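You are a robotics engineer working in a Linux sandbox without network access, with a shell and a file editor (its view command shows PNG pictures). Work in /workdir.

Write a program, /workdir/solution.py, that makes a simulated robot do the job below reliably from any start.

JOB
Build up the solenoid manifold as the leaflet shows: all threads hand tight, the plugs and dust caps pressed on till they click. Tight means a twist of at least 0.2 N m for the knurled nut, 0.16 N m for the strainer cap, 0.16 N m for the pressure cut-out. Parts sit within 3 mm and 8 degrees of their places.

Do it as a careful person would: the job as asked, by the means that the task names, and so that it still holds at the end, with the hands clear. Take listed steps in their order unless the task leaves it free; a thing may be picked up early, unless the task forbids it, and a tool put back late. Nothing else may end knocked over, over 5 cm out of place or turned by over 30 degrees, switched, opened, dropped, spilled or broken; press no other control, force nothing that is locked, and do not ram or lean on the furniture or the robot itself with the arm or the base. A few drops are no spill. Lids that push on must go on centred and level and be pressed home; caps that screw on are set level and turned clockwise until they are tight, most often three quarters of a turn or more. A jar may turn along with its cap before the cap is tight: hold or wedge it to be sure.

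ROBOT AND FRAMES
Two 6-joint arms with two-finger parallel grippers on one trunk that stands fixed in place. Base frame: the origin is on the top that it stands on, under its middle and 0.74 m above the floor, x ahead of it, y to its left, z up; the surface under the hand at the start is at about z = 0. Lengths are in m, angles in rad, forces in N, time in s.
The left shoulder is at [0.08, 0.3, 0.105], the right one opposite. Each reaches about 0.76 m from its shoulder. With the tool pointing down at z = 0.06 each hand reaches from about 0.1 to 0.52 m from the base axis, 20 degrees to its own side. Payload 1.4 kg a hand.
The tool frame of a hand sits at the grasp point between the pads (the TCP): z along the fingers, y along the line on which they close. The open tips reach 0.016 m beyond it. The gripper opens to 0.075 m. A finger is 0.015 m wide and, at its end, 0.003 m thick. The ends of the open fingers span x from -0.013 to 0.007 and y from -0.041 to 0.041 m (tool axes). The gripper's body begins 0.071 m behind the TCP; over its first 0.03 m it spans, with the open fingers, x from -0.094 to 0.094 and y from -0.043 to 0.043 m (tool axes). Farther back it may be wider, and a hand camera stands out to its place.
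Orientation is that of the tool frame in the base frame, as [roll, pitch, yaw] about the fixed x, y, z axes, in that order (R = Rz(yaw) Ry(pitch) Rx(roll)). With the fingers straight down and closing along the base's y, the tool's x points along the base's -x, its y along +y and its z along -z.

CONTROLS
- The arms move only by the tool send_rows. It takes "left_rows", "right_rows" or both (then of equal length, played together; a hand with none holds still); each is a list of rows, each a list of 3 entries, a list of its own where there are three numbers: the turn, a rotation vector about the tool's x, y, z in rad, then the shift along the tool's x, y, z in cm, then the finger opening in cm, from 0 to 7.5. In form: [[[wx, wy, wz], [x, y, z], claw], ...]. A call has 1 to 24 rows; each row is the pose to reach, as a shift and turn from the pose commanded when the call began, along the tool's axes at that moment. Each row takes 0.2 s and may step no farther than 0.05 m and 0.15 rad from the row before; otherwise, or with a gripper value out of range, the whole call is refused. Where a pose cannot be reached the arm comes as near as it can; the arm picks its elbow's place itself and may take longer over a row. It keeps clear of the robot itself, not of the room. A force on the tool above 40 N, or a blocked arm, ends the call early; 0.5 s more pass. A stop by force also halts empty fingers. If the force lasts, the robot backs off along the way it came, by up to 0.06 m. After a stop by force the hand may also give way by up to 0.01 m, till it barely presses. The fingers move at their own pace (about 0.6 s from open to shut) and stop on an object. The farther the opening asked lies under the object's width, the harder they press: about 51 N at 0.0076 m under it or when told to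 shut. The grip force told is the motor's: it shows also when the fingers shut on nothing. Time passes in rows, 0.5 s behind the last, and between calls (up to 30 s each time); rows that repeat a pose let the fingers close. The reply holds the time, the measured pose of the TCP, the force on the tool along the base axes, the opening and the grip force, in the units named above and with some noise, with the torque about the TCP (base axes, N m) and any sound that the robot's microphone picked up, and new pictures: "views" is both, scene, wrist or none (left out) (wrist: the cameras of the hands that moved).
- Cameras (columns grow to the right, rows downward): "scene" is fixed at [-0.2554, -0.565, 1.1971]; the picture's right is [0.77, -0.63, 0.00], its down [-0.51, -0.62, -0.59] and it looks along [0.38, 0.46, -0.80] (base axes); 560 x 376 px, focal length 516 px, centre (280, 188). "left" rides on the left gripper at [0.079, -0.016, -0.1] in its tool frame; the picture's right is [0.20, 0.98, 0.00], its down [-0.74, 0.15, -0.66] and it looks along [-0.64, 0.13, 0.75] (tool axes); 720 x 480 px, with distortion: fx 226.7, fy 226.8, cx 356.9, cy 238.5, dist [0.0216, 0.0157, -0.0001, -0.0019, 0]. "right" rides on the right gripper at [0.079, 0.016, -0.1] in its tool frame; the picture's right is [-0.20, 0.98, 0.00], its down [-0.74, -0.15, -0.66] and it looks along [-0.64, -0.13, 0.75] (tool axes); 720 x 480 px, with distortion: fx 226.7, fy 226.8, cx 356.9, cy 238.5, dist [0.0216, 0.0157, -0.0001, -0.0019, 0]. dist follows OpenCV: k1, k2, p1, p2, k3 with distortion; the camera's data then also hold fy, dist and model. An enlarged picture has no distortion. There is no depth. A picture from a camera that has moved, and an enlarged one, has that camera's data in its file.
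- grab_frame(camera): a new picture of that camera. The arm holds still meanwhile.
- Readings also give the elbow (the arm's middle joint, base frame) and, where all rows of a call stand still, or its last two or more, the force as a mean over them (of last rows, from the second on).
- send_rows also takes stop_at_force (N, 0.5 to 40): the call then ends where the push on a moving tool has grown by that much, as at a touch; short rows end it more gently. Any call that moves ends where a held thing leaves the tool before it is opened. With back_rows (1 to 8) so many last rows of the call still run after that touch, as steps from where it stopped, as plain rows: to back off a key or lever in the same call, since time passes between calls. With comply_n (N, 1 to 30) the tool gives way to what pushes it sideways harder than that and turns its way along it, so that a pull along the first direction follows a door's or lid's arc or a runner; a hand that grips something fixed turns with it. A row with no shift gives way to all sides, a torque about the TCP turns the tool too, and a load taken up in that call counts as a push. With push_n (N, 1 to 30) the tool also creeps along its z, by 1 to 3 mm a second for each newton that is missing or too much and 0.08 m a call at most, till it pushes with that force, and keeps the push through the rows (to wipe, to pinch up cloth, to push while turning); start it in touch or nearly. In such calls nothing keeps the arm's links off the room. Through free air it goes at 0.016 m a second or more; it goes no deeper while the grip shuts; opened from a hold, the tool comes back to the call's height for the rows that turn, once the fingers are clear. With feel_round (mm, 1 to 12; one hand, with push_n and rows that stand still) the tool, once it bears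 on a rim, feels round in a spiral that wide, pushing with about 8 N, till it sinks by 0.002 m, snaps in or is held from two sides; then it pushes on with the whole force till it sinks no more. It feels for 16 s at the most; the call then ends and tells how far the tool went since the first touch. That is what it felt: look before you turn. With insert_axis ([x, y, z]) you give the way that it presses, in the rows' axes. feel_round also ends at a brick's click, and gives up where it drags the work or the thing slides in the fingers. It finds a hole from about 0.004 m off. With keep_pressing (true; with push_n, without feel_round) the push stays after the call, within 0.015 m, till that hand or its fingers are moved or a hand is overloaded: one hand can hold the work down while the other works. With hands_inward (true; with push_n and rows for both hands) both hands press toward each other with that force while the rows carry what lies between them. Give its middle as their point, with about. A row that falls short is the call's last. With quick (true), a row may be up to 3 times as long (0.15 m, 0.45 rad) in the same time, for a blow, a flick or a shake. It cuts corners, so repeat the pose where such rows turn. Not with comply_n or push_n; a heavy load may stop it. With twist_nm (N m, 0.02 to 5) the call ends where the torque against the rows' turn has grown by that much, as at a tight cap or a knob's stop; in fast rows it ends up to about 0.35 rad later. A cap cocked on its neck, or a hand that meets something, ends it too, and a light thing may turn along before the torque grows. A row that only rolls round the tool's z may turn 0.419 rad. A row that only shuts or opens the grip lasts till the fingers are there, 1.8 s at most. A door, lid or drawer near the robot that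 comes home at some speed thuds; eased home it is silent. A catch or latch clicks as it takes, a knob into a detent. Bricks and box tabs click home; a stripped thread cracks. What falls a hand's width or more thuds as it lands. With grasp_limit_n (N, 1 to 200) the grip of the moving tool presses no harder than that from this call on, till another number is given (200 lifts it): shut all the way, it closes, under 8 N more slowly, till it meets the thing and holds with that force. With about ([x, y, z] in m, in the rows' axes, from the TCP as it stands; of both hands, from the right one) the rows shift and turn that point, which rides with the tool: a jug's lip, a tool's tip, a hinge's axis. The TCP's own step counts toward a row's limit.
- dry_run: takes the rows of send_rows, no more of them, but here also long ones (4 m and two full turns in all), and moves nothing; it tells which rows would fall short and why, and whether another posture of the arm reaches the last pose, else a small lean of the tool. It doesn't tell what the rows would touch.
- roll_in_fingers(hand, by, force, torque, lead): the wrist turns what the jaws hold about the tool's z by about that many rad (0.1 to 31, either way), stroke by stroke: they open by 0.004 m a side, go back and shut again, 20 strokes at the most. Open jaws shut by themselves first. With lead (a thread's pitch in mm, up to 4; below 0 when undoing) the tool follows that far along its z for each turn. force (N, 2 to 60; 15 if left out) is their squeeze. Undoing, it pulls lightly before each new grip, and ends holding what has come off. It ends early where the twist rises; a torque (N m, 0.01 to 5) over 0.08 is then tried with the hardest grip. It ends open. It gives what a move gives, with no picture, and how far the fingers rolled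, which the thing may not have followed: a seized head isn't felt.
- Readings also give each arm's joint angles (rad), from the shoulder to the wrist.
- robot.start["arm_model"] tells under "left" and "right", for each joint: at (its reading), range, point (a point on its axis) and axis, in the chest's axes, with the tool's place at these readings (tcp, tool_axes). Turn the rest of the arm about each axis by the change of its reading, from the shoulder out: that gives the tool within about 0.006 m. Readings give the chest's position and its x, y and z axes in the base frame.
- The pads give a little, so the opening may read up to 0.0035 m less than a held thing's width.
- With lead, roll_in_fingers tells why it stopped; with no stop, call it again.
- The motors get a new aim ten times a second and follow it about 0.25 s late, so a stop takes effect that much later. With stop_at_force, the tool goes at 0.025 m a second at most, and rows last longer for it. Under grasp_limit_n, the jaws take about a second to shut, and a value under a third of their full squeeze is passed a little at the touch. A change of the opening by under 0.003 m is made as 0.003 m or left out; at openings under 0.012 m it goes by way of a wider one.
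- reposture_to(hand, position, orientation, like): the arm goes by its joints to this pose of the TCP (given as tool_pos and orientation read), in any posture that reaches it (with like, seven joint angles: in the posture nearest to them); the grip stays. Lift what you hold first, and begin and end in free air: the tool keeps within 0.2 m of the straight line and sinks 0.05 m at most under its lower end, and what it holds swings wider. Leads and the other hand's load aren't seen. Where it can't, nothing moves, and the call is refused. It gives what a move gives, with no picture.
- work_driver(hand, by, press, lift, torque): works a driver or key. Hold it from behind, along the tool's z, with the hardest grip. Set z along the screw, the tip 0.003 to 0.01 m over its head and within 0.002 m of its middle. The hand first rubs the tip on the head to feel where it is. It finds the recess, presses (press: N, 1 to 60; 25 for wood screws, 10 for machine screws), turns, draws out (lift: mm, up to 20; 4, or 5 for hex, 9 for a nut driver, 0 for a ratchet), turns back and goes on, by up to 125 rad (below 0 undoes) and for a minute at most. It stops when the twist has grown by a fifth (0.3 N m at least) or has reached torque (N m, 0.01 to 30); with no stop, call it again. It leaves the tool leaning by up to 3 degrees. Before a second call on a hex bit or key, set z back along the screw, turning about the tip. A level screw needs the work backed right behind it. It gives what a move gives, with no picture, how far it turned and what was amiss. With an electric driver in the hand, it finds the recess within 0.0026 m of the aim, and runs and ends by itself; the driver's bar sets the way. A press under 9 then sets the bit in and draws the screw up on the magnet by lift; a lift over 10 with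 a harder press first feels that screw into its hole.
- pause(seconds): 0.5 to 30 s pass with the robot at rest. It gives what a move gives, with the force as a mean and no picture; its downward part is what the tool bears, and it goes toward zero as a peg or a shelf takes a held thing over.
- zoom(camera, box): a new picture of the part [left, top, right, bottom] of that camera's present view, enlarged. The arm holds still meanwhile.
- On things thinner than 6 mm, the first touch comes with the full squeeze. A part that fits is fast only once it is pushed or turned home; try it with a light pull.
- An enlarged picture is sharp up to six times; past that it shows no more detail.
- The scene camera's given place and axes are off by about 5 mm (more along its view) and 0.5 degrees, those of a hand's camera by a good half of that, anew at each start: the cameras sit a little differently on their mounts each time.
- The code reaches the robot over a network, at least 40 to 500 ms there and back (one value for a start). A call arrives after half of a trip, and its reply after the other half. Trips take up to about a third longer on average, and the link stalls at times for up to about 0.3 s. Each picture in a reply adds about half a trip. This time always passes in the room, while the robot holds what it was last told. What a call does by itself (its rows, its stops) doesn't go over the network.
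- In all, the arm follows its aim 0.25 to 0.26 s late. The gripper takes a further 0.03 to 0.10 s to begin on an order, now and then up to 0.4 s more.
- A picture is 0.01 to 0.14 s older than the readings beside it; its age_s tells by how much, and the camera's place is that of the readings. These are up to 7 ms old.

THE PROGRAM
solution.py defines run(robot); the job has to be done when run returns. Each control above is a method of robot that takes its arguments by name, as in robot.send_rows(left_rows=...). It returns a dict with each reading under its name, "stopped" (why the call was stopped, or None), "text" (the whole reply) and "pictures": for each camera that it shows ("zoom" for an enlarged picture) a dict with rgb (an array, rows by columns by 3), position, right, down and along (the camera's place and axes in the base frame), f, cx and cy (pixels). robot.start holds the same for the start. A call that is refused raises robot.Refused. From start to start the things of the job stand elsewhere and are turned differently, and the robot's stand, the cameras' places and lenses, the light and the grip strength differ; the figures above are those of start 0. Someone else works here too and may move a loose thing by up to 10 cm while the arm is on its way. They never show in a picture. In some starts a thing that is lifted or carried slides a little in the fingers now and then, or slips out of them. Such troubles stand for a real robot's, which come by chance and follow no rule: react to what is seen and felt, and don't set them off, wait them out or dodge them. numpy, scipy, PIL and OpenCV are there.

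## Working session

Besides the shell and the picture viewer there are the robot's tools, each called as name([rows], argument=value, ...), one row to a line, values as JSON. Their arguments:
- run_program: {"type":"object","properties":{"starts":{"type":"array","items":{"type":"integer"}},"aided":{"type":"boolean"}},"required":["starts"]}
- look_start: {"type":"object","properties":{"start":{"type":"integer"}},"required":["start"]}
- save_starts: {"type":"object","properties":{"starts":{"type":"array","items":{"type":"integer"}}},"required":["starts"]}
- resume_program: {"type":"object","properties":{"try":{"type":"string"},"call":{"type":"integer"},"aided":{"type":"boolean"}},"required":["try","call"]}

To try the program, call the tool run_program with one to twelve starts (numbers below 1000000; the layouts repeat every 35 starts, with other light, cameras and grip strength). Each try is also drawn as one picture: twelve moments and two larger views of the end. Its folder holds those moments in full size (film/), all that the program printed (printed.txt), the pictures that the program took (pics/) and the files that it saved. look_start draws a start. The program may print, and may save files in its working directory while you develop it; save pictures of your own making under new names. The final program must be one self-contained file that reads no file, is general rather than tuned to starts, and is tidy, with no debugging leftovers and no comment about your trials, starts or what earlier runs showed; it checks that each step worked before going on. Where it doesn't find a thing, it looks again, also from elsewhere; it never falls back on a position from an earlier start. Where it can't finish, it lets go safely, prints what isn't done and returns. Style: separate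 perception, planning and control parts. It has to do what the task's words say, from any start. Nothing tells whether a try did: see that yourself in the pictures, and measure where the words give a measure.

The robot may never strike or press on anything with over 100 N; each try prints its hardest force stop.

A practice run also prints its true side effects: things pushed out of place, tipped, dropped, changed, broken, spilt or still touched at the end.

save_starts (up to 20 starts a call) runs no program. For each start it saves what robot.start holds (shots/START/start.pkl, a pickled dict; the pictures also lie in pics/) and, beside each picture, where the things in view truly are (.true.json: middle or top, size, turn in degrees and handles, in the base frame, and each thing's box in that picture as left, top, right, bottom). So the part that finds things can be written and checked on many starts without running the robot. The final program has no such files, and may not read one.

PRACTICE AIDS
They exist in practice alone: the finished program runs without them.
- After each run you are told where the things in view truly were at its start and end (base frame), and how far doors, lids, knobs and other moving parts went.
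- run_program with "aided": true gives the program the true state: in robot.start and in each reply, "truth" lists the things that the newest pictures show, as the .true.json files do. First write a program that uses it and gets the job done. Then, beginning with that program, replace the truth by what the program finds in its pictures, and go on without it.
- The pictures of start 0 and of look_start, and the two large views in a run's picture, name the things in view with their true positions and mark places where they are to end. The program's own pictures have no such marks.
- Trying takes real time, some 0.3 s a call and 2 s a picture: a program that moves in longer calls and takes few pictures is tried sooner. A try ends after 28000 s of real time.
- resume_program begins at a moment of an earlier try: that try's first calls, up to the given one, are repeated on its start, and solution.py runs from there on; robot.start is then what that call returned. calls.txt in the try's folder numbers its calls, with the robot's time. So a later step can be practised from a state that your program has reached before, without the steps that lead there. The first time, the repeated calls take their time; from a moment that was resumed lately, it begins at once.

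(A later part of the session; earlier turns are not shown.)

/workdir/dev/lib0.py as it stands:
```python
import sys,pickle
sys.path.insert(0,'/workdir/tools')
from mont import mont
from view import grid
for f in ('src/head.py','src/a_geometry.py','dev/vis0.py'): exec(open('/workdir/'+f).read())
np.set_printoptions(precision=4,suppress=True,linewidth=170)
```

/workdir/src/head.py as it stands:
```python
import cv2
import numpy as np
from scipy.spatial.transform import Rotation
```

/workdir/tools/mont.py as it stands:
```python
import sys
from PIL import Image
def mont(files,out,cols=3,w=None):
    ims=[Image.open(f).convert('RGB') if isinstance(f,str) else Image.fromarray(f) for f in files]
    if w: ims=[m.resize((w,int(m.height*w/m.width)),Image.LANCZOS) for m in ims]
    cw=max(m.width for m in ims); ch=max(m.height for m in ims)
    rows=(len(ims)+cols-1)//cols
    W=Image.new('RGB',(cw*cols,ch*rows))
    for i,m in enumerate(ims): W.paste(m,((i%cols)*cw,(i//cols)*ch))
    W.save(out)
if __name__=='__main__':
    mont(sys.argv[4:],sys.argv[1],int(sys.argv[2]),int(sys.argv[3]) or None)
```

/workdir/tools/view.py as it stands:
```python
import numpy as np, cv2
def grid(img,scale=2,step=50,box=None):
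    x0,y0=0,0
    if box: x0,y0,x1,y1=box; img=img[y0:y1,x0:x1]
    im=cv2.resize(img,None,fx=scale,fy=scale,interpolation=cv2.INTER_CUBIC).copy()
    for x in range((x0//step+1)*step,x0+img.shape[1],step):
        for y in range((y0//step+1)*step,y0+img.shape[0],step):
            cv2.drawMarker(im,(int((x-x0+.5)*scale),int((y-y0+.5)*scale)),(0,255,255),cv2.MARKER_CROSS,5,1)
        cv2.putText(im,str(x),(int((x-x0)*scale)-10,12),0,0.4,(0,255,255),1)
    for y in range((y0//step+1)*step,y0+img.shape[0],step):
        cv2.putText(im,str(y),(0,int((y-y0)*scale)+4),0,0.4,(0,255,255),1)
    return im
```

View /workdir/start0/pics/000_scene.png

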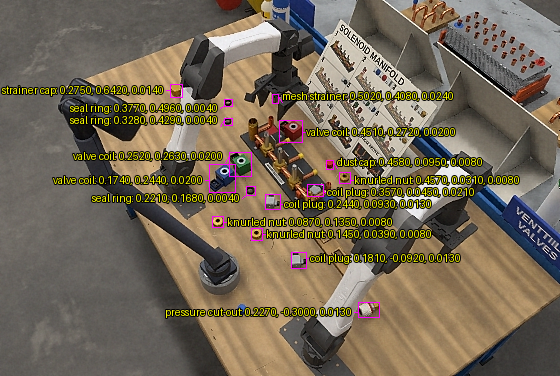

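```bash
cd /workdir && ls runs/008_start0 runs/008_start0/pics | head -60; ls runs/00[2-5]*/pics | head -80; cat > /tmp/t.py <<'E'
exec(open('/workdir/dev/lib0.py').read())
st,L=pickle.load(open('runs/008_start0/log.pkl','rb'))
mont([l['pic']['rgb'] for l in L if l['name'][0]=='B'],'/tmp/a.png',3)
print(st.keys())
print(L[0]['truth'])
print(st['arm_model']['left'])
E
python /tmp/t.py
```

```text
runs/008_start0:
calls.txt
film
film.png
log.pkl
pics
printed.txt
solution.py

runs/008_start0/pics:
000_left.json
000_left.png
000_right.json
000_right.png
000_scene.json
000_scene.png
001_zoom.json
001_zoom.png
002_zoom.json
002_zoom.png
003_zoom.json
003_zoom.png
004_zoom.json
004_zoom.png
005_zoom.json
005_zoom.png
006_zoom.json
006_zoom.png
007_zoom.json
007_zoom.png
008_zoom.json
008_zoom.png
009_zoom.json
009_zoom.png
015_zoom.json
015_zoom.png
016_zoom.json
016_zoom.png
017_zoom.json
017_zoom.png
019_zoom.json
019_zoom.png
020_zoom.json
020_zoom.png
021_zoom.json
021_zoom.png
022_zoom.json
022_zoom.png
023_zoom.json
023_zoom.png
024_zoom.json
024_zoom.png
028_zoom.json
028_zoom.png
030_zoom.json
030_zoom.png
033_zoom.json
033_zoom.png
037_zoom.json
037_zoom.png
runs/002_start1/pics:
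000_left.json
000_left.png
000_right.json
000_right.png
000_scene.json
000_scene.png

runs/003_start0/pics:
000_left.json
000_left.png
000_right.json
000_right.png
000_scene.json
000_scene.png
001_zoom.json
001_zoom.png

runs/004_start0/pics:
000_left.json
000_left.png
000_right.json
000_right.png
000_scene.json
000_scene.png
001_zoom.json
001_zoom.png
002_zoom.json
002_zoom.png
003_zoom.json
003_zoom.png
004_zoom.json
004_zoom.png
005_zoom.json
005_zoom.png
006_zoom.json
006_zoom.png
007_zoom.json
007_zoom.png
008_zoom.json
008_zoom.png
009_zoom.json
009_zoom.png
010_zoom.json
010_zoom.png

runs/005_start0/pics:
000_left.json
000_left.png
000_right.json
000_right.png
000_scene.json
000_scene.png
001_zoom.json
001_zoom.png
002_zoom.json
002_zoom.png
003_zoom.json
003_zoom.png
004_zoom.json
004_zoom.png
005_zoom.json
005_zoom.png
006_zoom.json
006_zoom.png
007_zoom.json
007_zoom.png
008_zoom.json
008_zoom.png
009_zoom.json
009_zoom.png
010_zoom.json
010_zoom.png
011_zoom.json
011_zoom.png
012_zoom.json
012_zoom.png
013_zoom.json
013_zoom.png
014_zoom.json
dict_keys(['stopped', 'text', 'clock', 'left_tool_pos', 'left_orientation', 'left_contact_force', 'left_torque', 'left_grip_width', 'left_finger_force', 'left_joint angles', 'left_elbow', 'right_tool_pos', 'right_orientation', 'right_contact_force', 'right_torque', 'right_grip_width', 'right_finger_force', 'right_joint angles', 'right_elbow', 'chest position', 'chest axes', 'truth', 'pictures', 'arm_model'])
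[{'name': 'seal ring', 'centre': [0.221, 0.168, 0.004], 'size': [0.023, 0.023, 0.008], 'yaw': 94.0, 'tilt': 0, 'foot_top_z': [0.0, 0.008]}, {'name': 'valve coil', 'centre': [0.174, 0.244, 0.02], 'size': [0.038, 0.071, 0.04], 'yaw': -83.0, 'tilt': 0, 'foot_top_z': [0.0, 0.04]}, {'name': 'seal ring', 'centre': [0.328, 0.429, 0.004], 'size': [0.023, 0.023, 0.008], 'yaw': 26.0, 'tilt': 0, 'foot_top_z': [0.0, 0.008]}, {'name': 'valve coil', 'centre': [0.252, 0.263, 0.02], 'size': [0.038, 0.071, 0.04], 'yaw': 174.0, 'tilt': 0, 'foot_top_z': [0.0, 0.04]}, {'name': 'seal ring', 'centre': [0.377, 0.496, 0.004], 'size': [0.023, 0.023, 0.008], 'yaw': 117.0, 'tilt': 0, 'foot_top_z': [0.0, 0.008]}, {'name': 'valve coil', 'centre': [0.451, 0.272, 0.02], 'size': [0.038, 0.071, 0.04], 'yaw': -176.0, 'tilt': 0, 'foot_top_z': [0.0, 0.04]}, {'name': 'mesh strainer', 'centre': [0.502, 0.408, 0.024], 'size': [0.02, 0.02, 0.048], 'yaw': 157.0, 'tilt': 0, 'foot_top_z': [0.0, 0.048]}, {'name': 'knurled nut', 'centre': [0.087, 0.135, 0.008], 'size': [0.027, 0.027, 0.016], 'yaw': 127.0, 'tilt': 0, 'foot_top_z': [0.0, 0.016]}, {'name': 'coil plug', 'centre': [0.244, 0.093, 0.013], 'size': [0.025, 0.038, 0.036], 'yaw': -1.0, 'tilt': 90, 'foot_top_z': [0.0, 0.025]}, {'name': 'knurled nut', 'centre': [0.145, 0.039, 0.008], 'size': [0.027, 0.027, 0.016], 'yaw': -115.0, 'tilt': 0, 'foot_top_z': [0.0, 0.016]}, {'name': 'coil plug', 'centre': [0.357, 0.045, 0.021], 'size': [0.025, 0.038, 0.036], 'yaw': 24.0, 'tilt': 90, 'foot_top_z': [0.008, 0.033]}, {'name': 'knurled nut', 'centre': [0.457, 0.031, 0.008], 'size': [0.027, 0.027, 0.016], 'yaw': 108.0, 'tilt': 0, 'foot_top_z': [0.0, 0.016]}, {'name': 'coil plug', 'centre': [0.181, -0.092, 0.013], 'size': [0.025, 0.038, 0.036], 'yaw': 8.0, 'tilt': 90, 'foot_top_z':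 [0.0, 0.025]}, {'name': 'strainer cap', 'centre': [0.275, 0.642, 0.014], 'size': [0.036, 0.036, 0.027], 'yaw': -152.0, 'tilt': 0, 'foot_top_z': [0.0, 0.027]}, {'name': 'pressure cut-out', 'centre': [0.227, -0.3, 0.013], 'size': [0.026, 0.026, 0.046], 'yaw': -18.0, 'tilt': 90, 'foot_top_z': [0.0, 0.026]}, {'name': 'dust cap', 'centre': [0.458, 0.095, 0.008], 'size': [0.022, 0.022, 0.016], 'yaw': -158.0, 'tilt': 0, 'foot_top_z': [0.0, 0.016]}]
{'at': [0.00785, 0.43878, 0.0, 1.32436, 1.39504, 1.56539, 0.00628], 'range': [[-2.58309, 3.01942], [-1.53589, 2.05949], [0.0, 0.0], [0.03491, 3.05433], [-1.53589, 1.53589], [0.03491, 3.10669], [-2.05949, 2.05949]], 'point': [[0.06, 0.3, -0.0409], [0.08, 0.2998, 0.0], [0.08, 0.2998, 0.0], [0.1922, 0.2989, 0.239], [0.4441, 0.297, 0.251], [0.4824, 0.2967, 0.1764], [0.4423, 0.2968, 0.1418]], 'axis': [[0.0, 0.0, -1.0], [0.0079, 1.0, 0.0], [0.0, 0.0, 0.0], [0.0079, 1.0, 0.0], [0.0079, 1.0, 0.0], [0.9998, -0.0079, -0.0168], [0.0168, 0.0052, 0.9998]], 'slides': [False, False, False, False, False, False, False], 'tcp': [0.3961, 0.2962, 0.0115], 'tool_axes': [[-0.9999, 0.0016, 0.0168], [0.0015, 1.0, -0.0052], [-0.0168, -0.0052, -0.9998]]}
```

View /tmp/a.png

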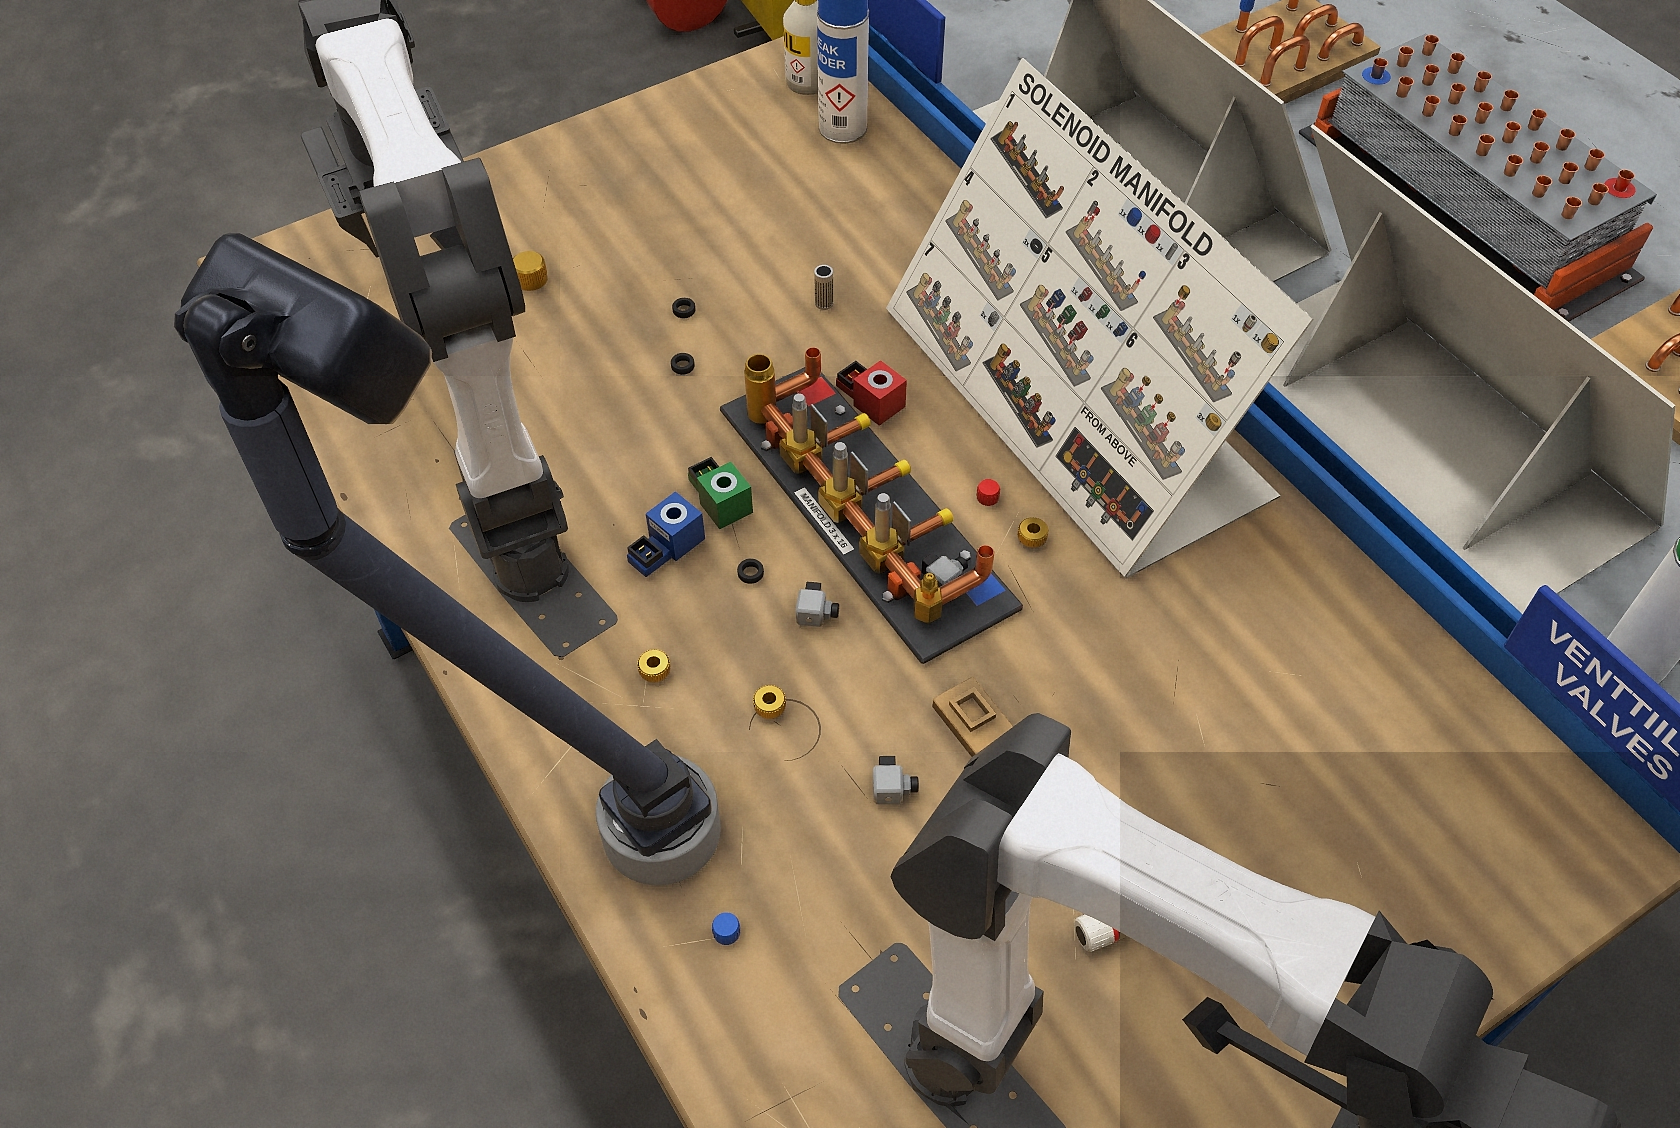

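```bash
cd /workdir && cat > /tmp/t2.py <<'E'
exec(open('/workdir/dev/lib0.py').read())
L7=pickle.load(open('runs/007_start0/log.pkl','rb'))
st,L9=pickle.load(open('runs/009_start0/log.pkl','rb'))
print([l['name'] for l in L7]);print([l['name'] for l in L9])
mont([l['pic']['rgb'] for l in L7 if l['name'] in('coil_0','coil_1','cut_0','cut_1','cut_2','cut_3','plugb_0','plugb_1','coil_2')],'/tmp/b.png',3,520)
mont([l['pic']['rgb'] for l in L9][:20],'/tmp/c.png',4,400)
E
python /tmp/t2.py; cat /tmp/t.py | head -5
```

```text
['coil_0', 'coil_1', 'coil_2', 'coil_3', 'ring_0', 'ring_1', 'ring_2', 'plug_0', 'plug_1', 'plug_2', 'plug_3', 'nut_0', 'nut_1', 'nut_2', 'scap_0', 'scap_1', 'scap_2', 'strainer_0', 'strainer_1', 'dcap_0', 'dcap_1', 'cut_0', 'cut_1', 'cut_2', 'cut_3', 'plugb_0', 'plugb_1', 'plugb_2', 'plugb_3', 'holder_0', 'holder_1', 'holder_2', 'grip_0', 'grip_1', 'grip_2', 'grip_3', 'grip_4', 'grip_5', 'grip_6', 'grip_7', 'fing7', 'fingw7', 'fing5', 'fingw5', 'fing2', 'fingw2', 'fing1', 'fingw1', 'fing0', 'fingw0']
['ring_0', 'ring_1', 'ring_2', 'scap_0', 'scap_1', 'scap_2', 'strainer_0', 'strainer_1', 'strainer_2', 'dcap_0', 'dcap_1', 'nut_0', 'nut_1', 'nut_2', 'holder_0', 'holder_1', 'holder_2', 'holder_3', 'pocket_0', 'pocket_1', 'pocket_2', 'grip_0', 'grip_1', 'grip_2', 'grip_3', 'grip_4', 'grip_5', 'grip_6', 'grip_7', 'gv_0', 'gv_1', 'gv_2', 'gv_3', 'gv_4']
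exec(open('/workdir/dev/lib0.py').read())
st,L=pickle.load(open('runs/008_start0/log.pkl','rb'))
mont([l['pic']['rgb'] for l in L if l['name'][0]=='B'],'/tmp/a.png',3)
print(st.keys())
print(L[0]['truth'])
```

View /tmp/b.png

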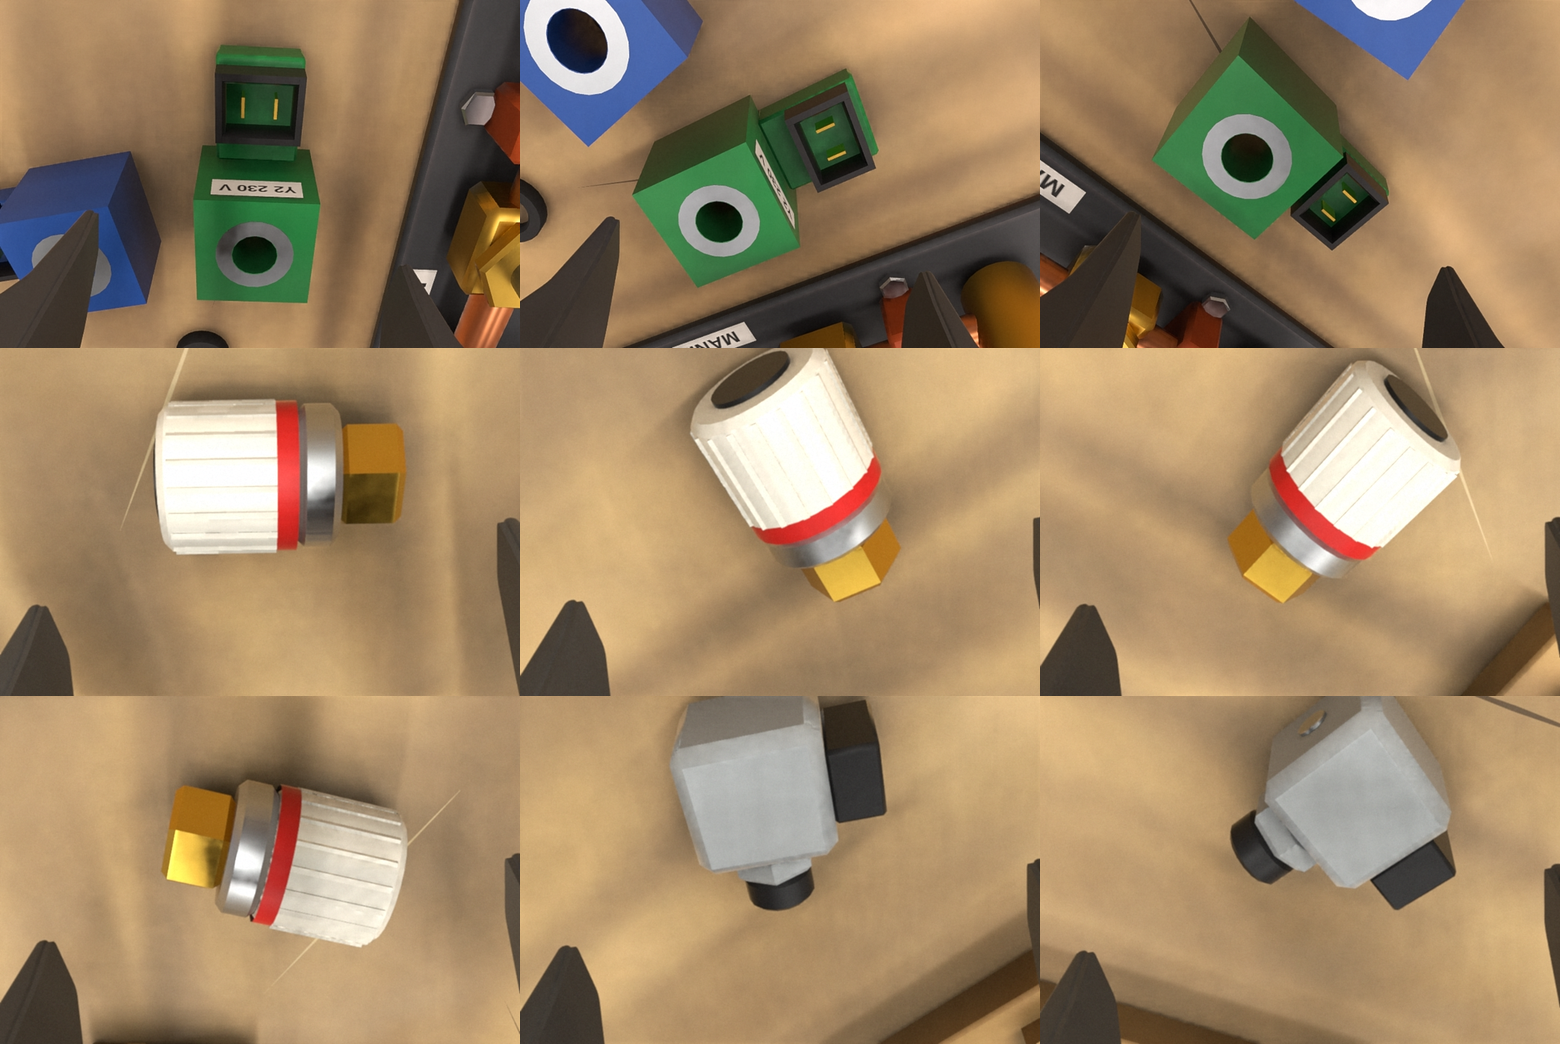

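View /tmp/c.png

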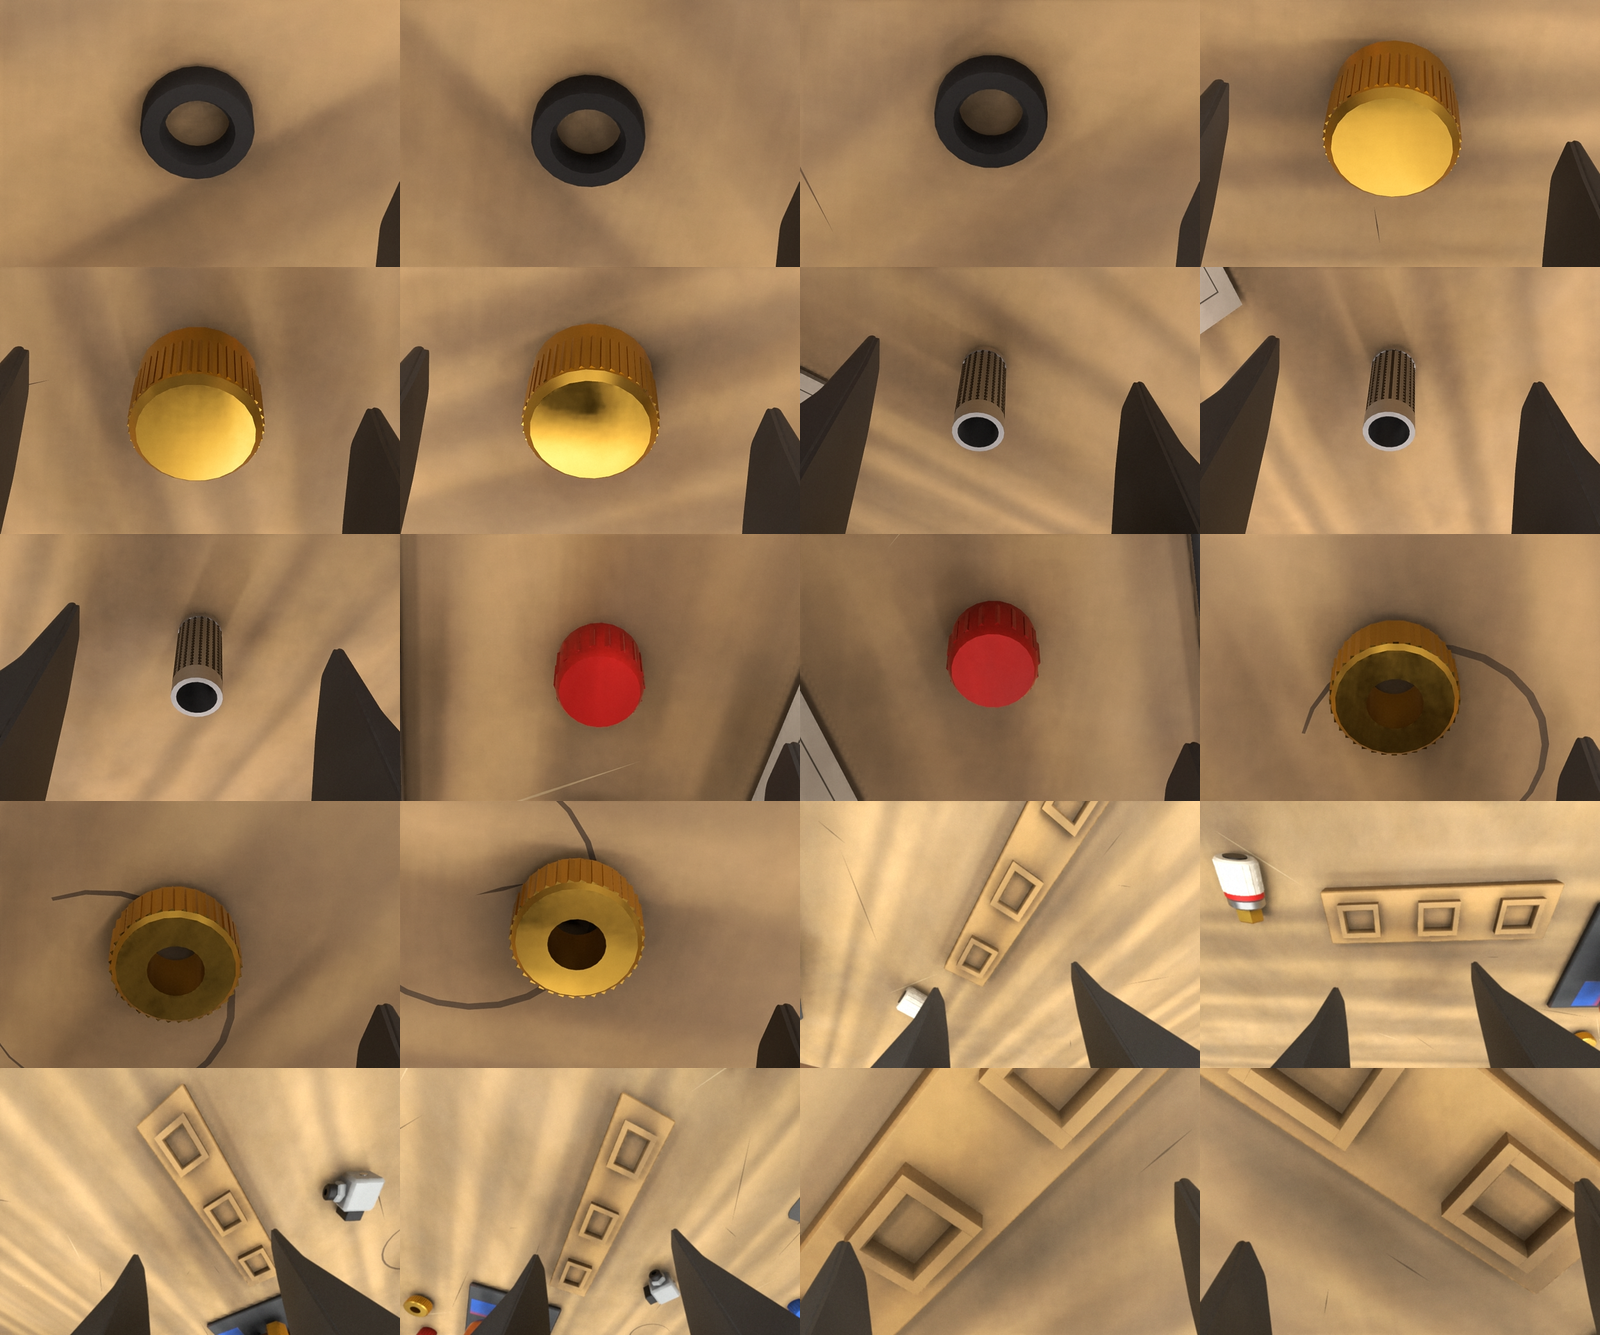

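```bash
cd /workdir && cp dev/collect_survey.py solution.py && cat > /tmp/t2.py <<'E'
exec(open('/workdir/dev/lib0.py').read())
ims=[]
for s in (2,7,9):
    st,L=pickle.load(open('runs/008_start%d/log.pkl'%s,'rb'))
    t=[l['pic']['rgb'] for l in L if l['name'][0]=='B']
    ims.append(np.vstack([np.hstack(t[3*j:3*j+3]) for j in range(3)]))
    print(len(L),[l['name'] for l in L][18:])
mont(ims,'/tmp/a.png',2,1000)
E
python /tmp/t2.py; tail -5 runs/008_start0/calls.txt
```

```text
28 ['ml0', 'ml1', 'ml2', 'ml3', 'ml4', 'ml5', 'ml6', 'ml7', 'ml8', 'ml9']
30 ['ml0', 'ml1', 'mr0', 'mr1', 'mr2', 'mr3', 'mr4', 'mr5', 'mr6', 'mr7', 'mr8', 'mr9']
38 ['ml0', 'ml1', 'ml2', 'ml3', 'ml4', 'ml5', 'ml6', 'ml7', 'ml8', 'ml9', 'mr0', 'mr1', 'mr2', 'mr3', 'mr4', 'mr5', 'mr6', 'mr7', 'mr8', 'mr9']
58 83.2 s zoom
59 85.9 s send_rows
60 86.1 s zoom
61 88.2 s send_rows
62 92.3 s send_rows
```

View /tmp/a.png

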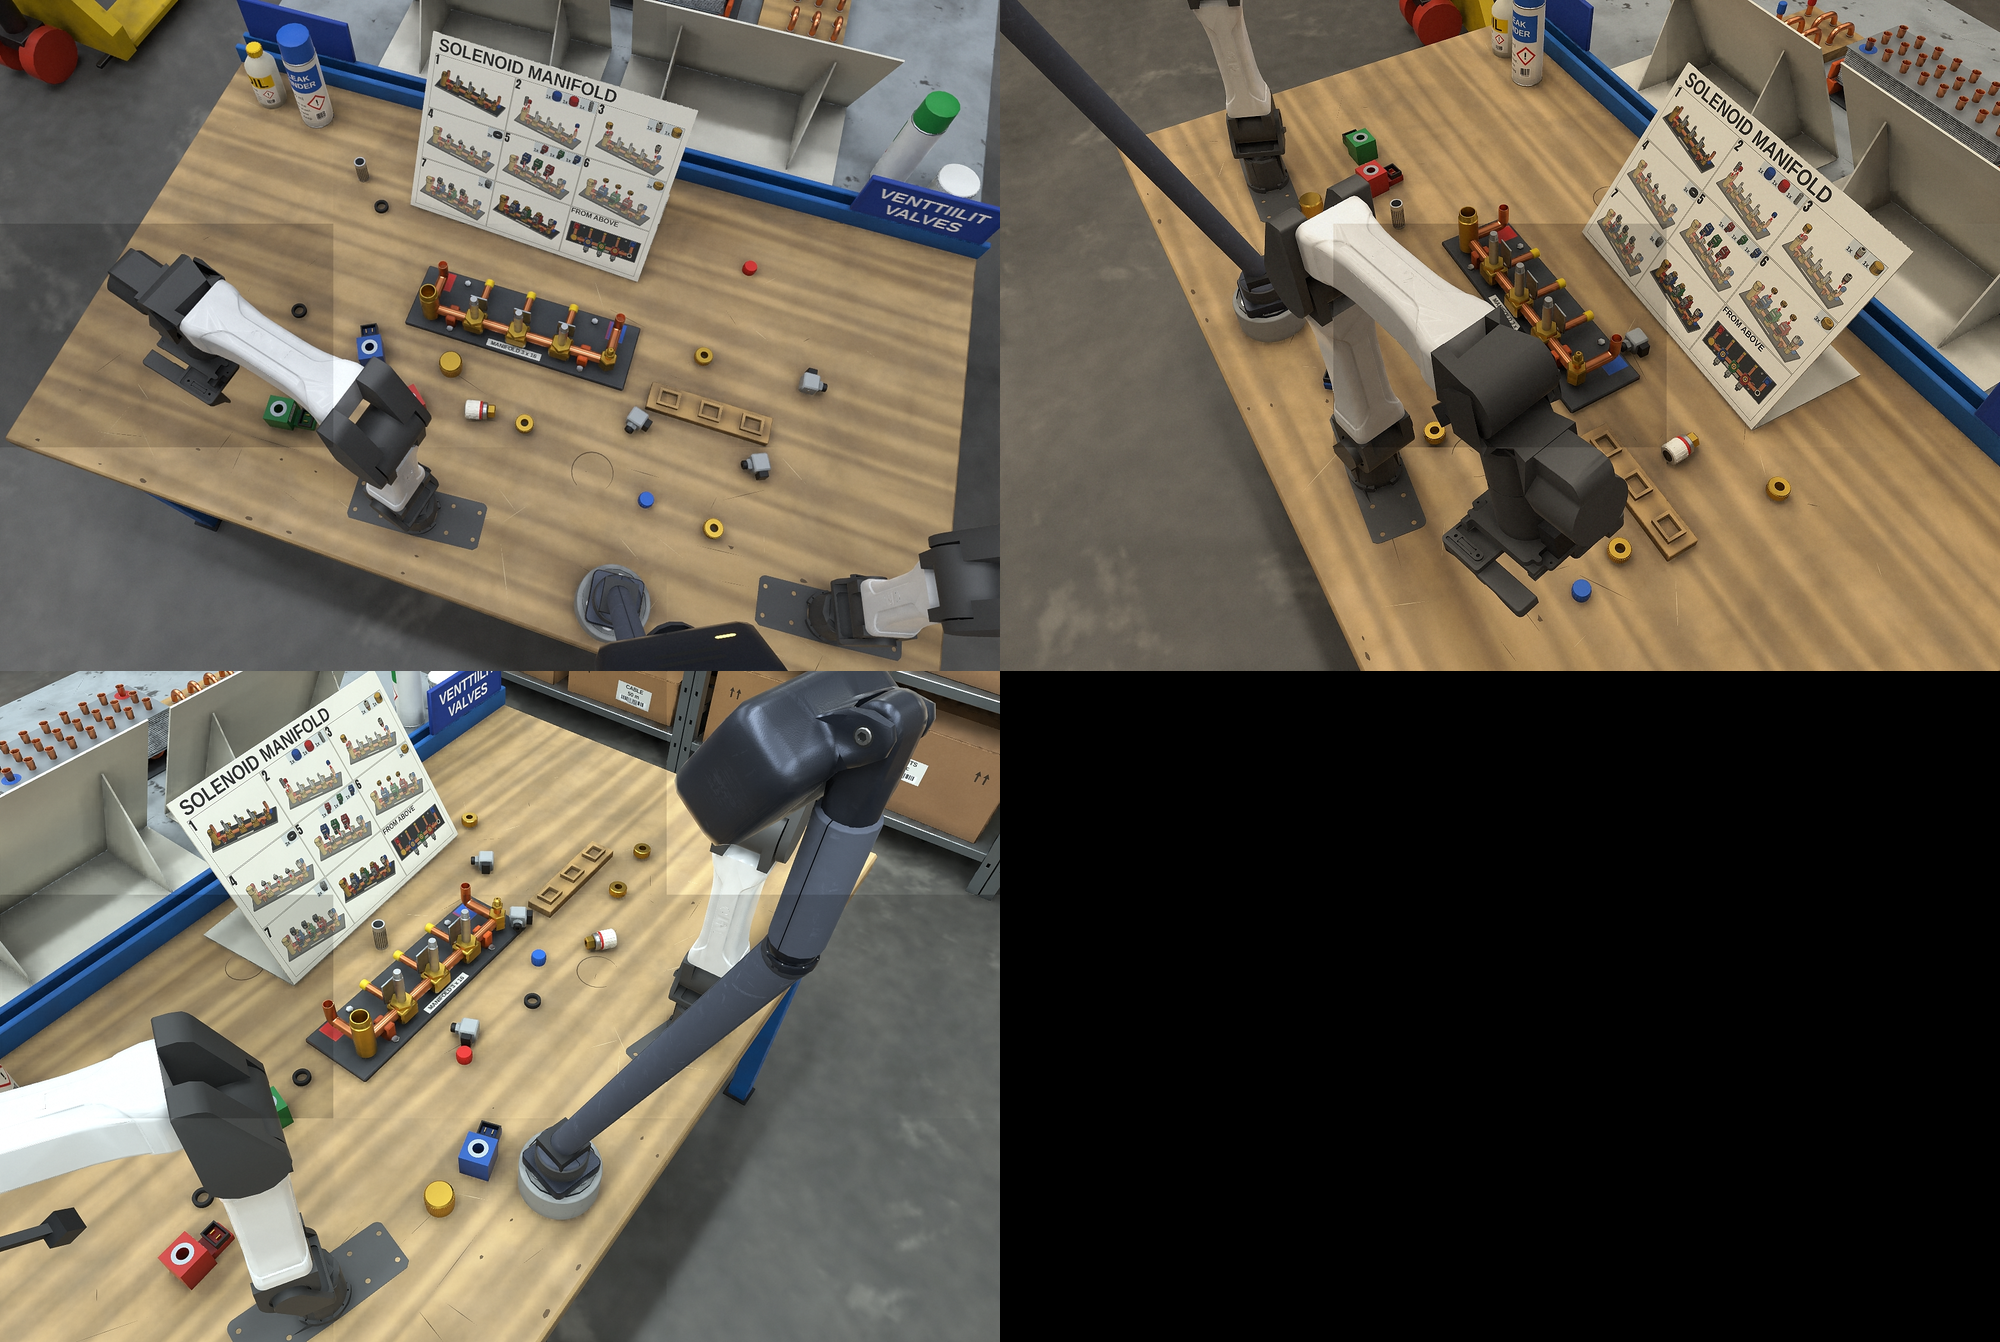

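```bash
cd /workdir && cat > /tmp/t2.py <<'E'
exec(open('/workdir/dev/lib0.py').read());exec(open('/workdir/dev/ba.py').read());exec(open('/workdir/dev/man0.py').read())
d=pickle.load(open('dev/ba006.pkl','rb'))
print(type(d),[type(x) for x in d])
p=d[0]
L=pickle.load(open('runs/006_start0/log.pkl','rb'))
print([l['name'] for l in L])
print(d[1])
for s in (0,2,7,9):
    st,LL=pickle.load(open('runs/008_start%d/log.pkl'%s,'rb'))
    T={}
    for l in LL[:18]:
        for t in l['truth'] or []:
            if t['name'] not in('seal ring','valve coil','knurled nut','coil plug','dust cap','mesh strainer','strainer cap','pressure cut-out'): T[(t['name'],tuple(t.get('centre',t.get('top',[0]))))]=t
    print(s)
    for t in T.values(): print('  ',{k:v for k,v in t.items() if k!='foot_top_z'})
E
python /tmp/t2.py
```

```text
<class 'tuple'> [<class 'dict'>, <class 'list'>, <class 'numpy.ndarray'>]
['v0', 'z0', 'v1', 'z1', 'v2', 'z2', 'v3', 'z3', 'v4', 'z4', 'v5', 'z5', 'v6', 'z6', 'v7', 'z7', 'v8', 'z8', 'v9', 'z9', 'v10', 'z10', 'v11', 'z11', 'v12', 'z12', 'v13', 'z13', 'v14', 'z14', 'v15', 'z15', 'g7', 'g5', 'g2', 'g0', 's0', 's1', 's2']
[(0, array([[-0.2606,  0.7273,  0.6349,  0.2555],
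       [ 0.9654,  0.1933,  0.1749,  0.2512],
       [ 0.0045,  0.6585, -0.7525,  0.2442],
       [ 0.    ,  0.    ,  0.    ,  1.    ]])), (1, array([[-0.2592,  0.7266,  0.6362,  0.253 ],
       [ 0.9658,  0.1927,  0.1734,  0.181 ],
       [ 0.0034,  0.6594, -0.7518,  0.2448],
       [ 0.    ,  0.    ,  0.    ,  1.    ]])), (2, array([[-0.2603,  0.7275,  0.6348,  0.2544],
       [ 0.9655,  0.1929,  0.1749,  0.111 ],
       [ 0.0048,  0.6584, -0.7527,  0.2451],
       [ 0.    ,  0.    ,  0.    ,  1.    ]])), (3, array([[ 0.0228,  0.7541,  0.6564,  0.2332],
       [ 0.9997, -0.021 , -0.0107,  0.0647],
       [ 0.0058,  0.6564, -0.7544,  0.2348],
       [ 0.    ,  0.    ,  0.    ,  1.    ]])), (4, array([[-0.7503,  0.5041,  0.4278,  0.2579],
       [ 0.6608,  0.5526,  0.5078,  0.0006],
       [ 0.0195,  0.6637, -0.7477,  0.2309],
       [ 0.    ,  0.    ,  0.    ,  1.    ]])), (5, array([[-0.9506,  0.2377,  0.1998,  0.3053],
       [ 0.3103,  0.7083,  0.634 ,  0.0554],
       [ 0.0092,  0.6647, -0.7471,  0.2438],
       [ 0.    ,  0.    ,  0.    ,  1.    ]])), (6, array([[-0.9964, -0.06  , -0.0593,  0.3351],
       [-0.0842,  0.7437,  0.6632,  0.1212],
       [ 0.0043,  0.6658, -0.7461,  0.2427],
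       [ 0.    ,  0.    ,  0.    ,  1.    ]])), (7, array([[-0.996 , -0.062 , -0.0644,  0.3361],
       [-0.0891,  0.7423,  0.6641,  0.1926],
       [ 0.0066,  0.6672, -0.7448,  0.2436],
       [ 0.    ,  0.    ,  0.    ,  1.    ]])), (8, array([[ 0.9395,  0.2574,  0.2261,  0.304 ],
       [ 0.3426, -0.7143, -0.6102,  0.3441],
       [ 0.0045,  0.6508, -0.7593,  0.2455],
       [ 0.    ,  0.    ,  0.    ,  1.    ]])), (9, array([[ 0.9426,  0.2491,  0.2225,  0.2996],
       [ 0.334 , -0.7165, -0.6125,  0.2752],
       [ 0.0069,  0.6516, -0.7585,  0.2448],
       [ 0.    ,  0.    ,  0.    ,  1.    ]])), (10, array([[ 0.9986, -0.0457, -0.0257,  0.333 ],
       [-0.0514, -0.7575, -0.6508,  0.2114],
       [ 0.0102,  0.6513, -0.7588,  0.2444],
       [ 0.    ,  0.    ,  0.    ,  1.    ]])), (14, array([[-0.2546,  0.7238,  0.6413,  0.1718],
       [ 0.9669,  0.1814,  0.1792,  0.1801],
       [ 0.0134,  0.6657, -0.7461,  0.2461],
       [ 0.    ,  0.    ,  0.    ,  1.    ]])), (15, array([[-0.2572,  0.7098,  0.6558,  0.1705],
       [ 0.9662,  0.1772,  0.1872,  0.0991],
       [ 0.0167,  0.6818, -0.7314,  0.1683],
       [ 0.    ,  0.    ,  0.    ,  1.    ]]))]
0
2
7
9
```

```bash
cd /workdir && cat > /tmp/t2.py <<'E'
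exec(open('/workdir/dev/lib0.py').read())
L={l['name']:l for l in pickle.load(open('runs/006_start0/log.pkl','rb'))}
mont([L[k]['pic']['rgb'] for k in ('z0','z2','z15','z14','z6','z9')],'/tmp/a.png',2)
E
python /tmp/t2.py
```

```text
(no output)
```

View /tmp/a.png

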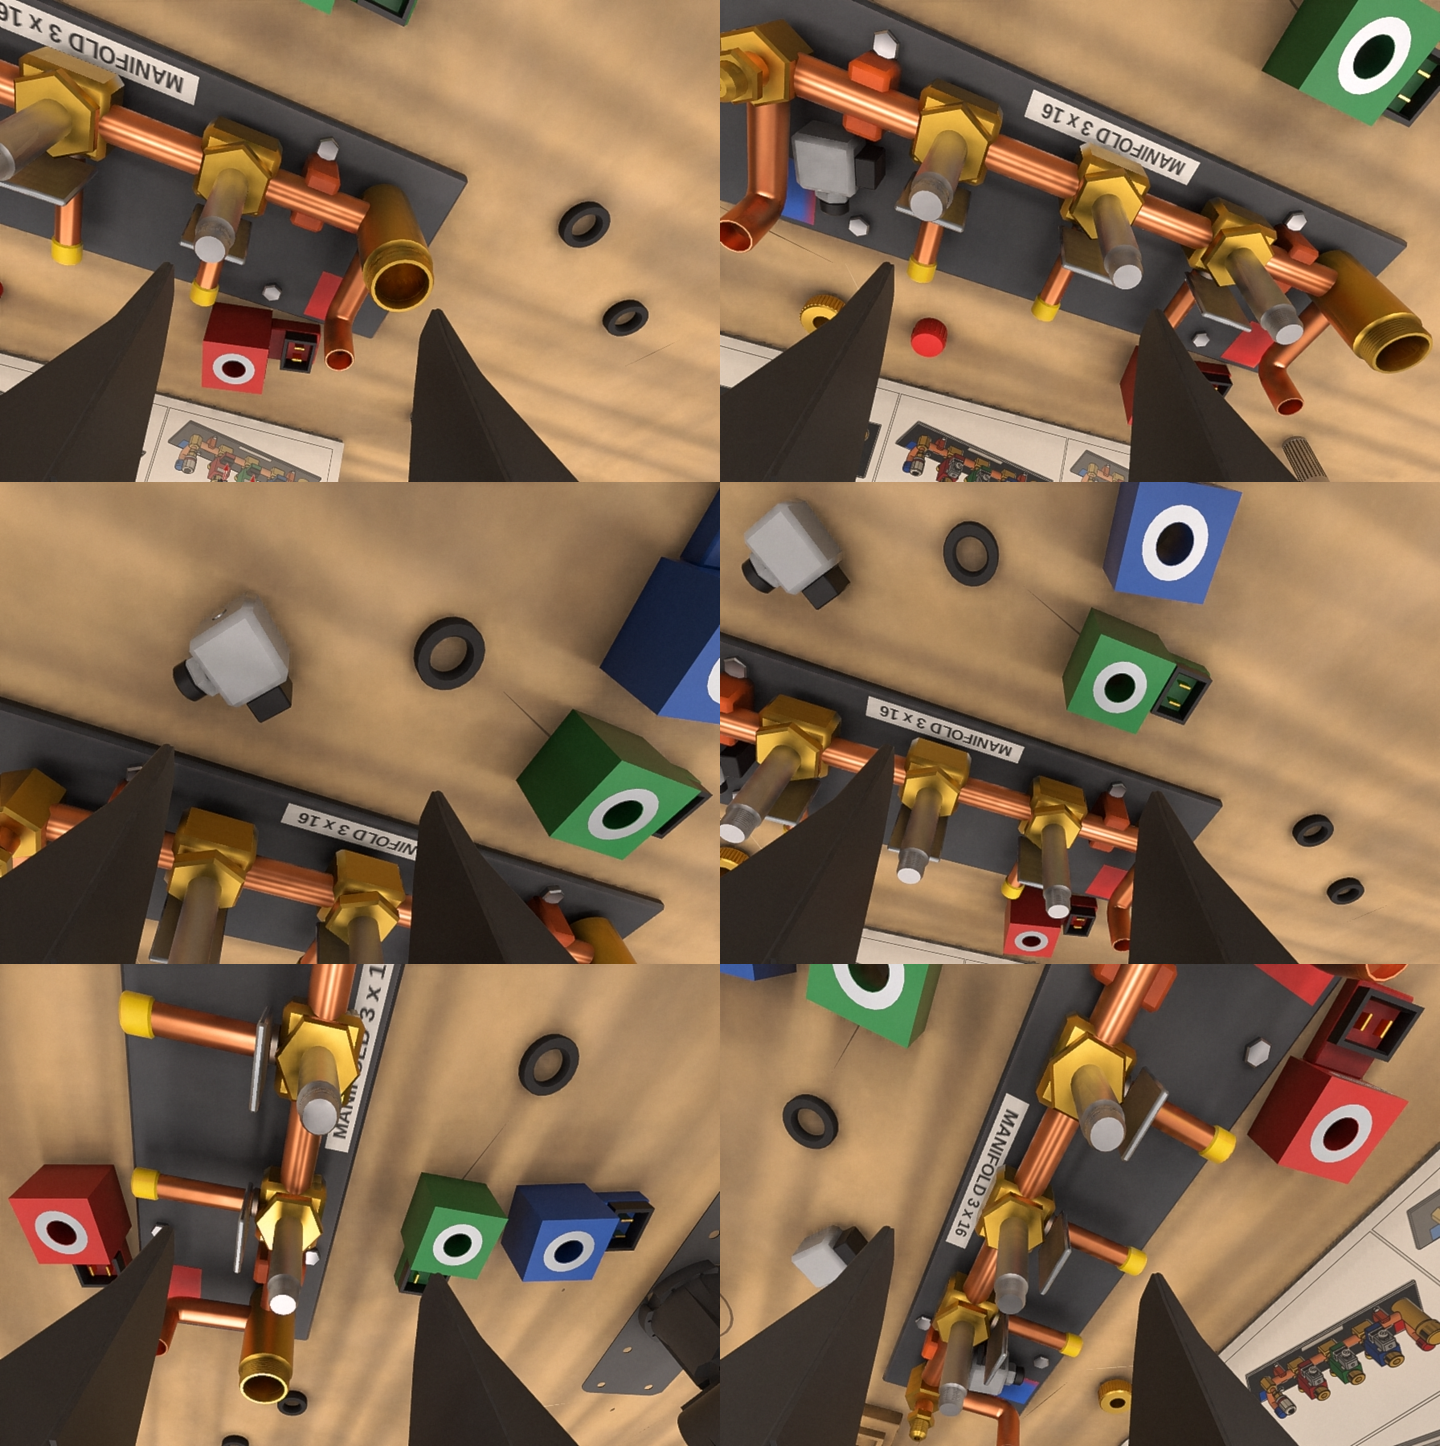

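```bash
cd /workdir && cat > /tmp/t2.py <<'E'
exec(open('/workdir/dev/lib0.py').read())
L={l['name']:l for l in pickle.load(open('runs/007_start0/log.pkl','rb'))}
for k in ('fing7','fingw7','fing2'): print(k,L[k].get('side'),L[k]['pic']['f'],L[k]['pic']['cx'],L[k]['pic']['cy'],L[k]['read'][L[k]['side']+'_grip_width'])
ims=[cv2.convertScaleAbs(L[k]['pic']['rgb'],alpha=2.0) for k in ('fing7','fingw7','fing2','fingw2','fing0','fingw0')]
mont(ims,'/tmp/a.png',2)
E
python /tmp/t2.py
```

```text
fing7 left 910.1 346.9 354.7 0.075
fingw7 left 236.7 355.8 239.5 0.075
fing2 left 910.1 346.9 354.7 0.025
```

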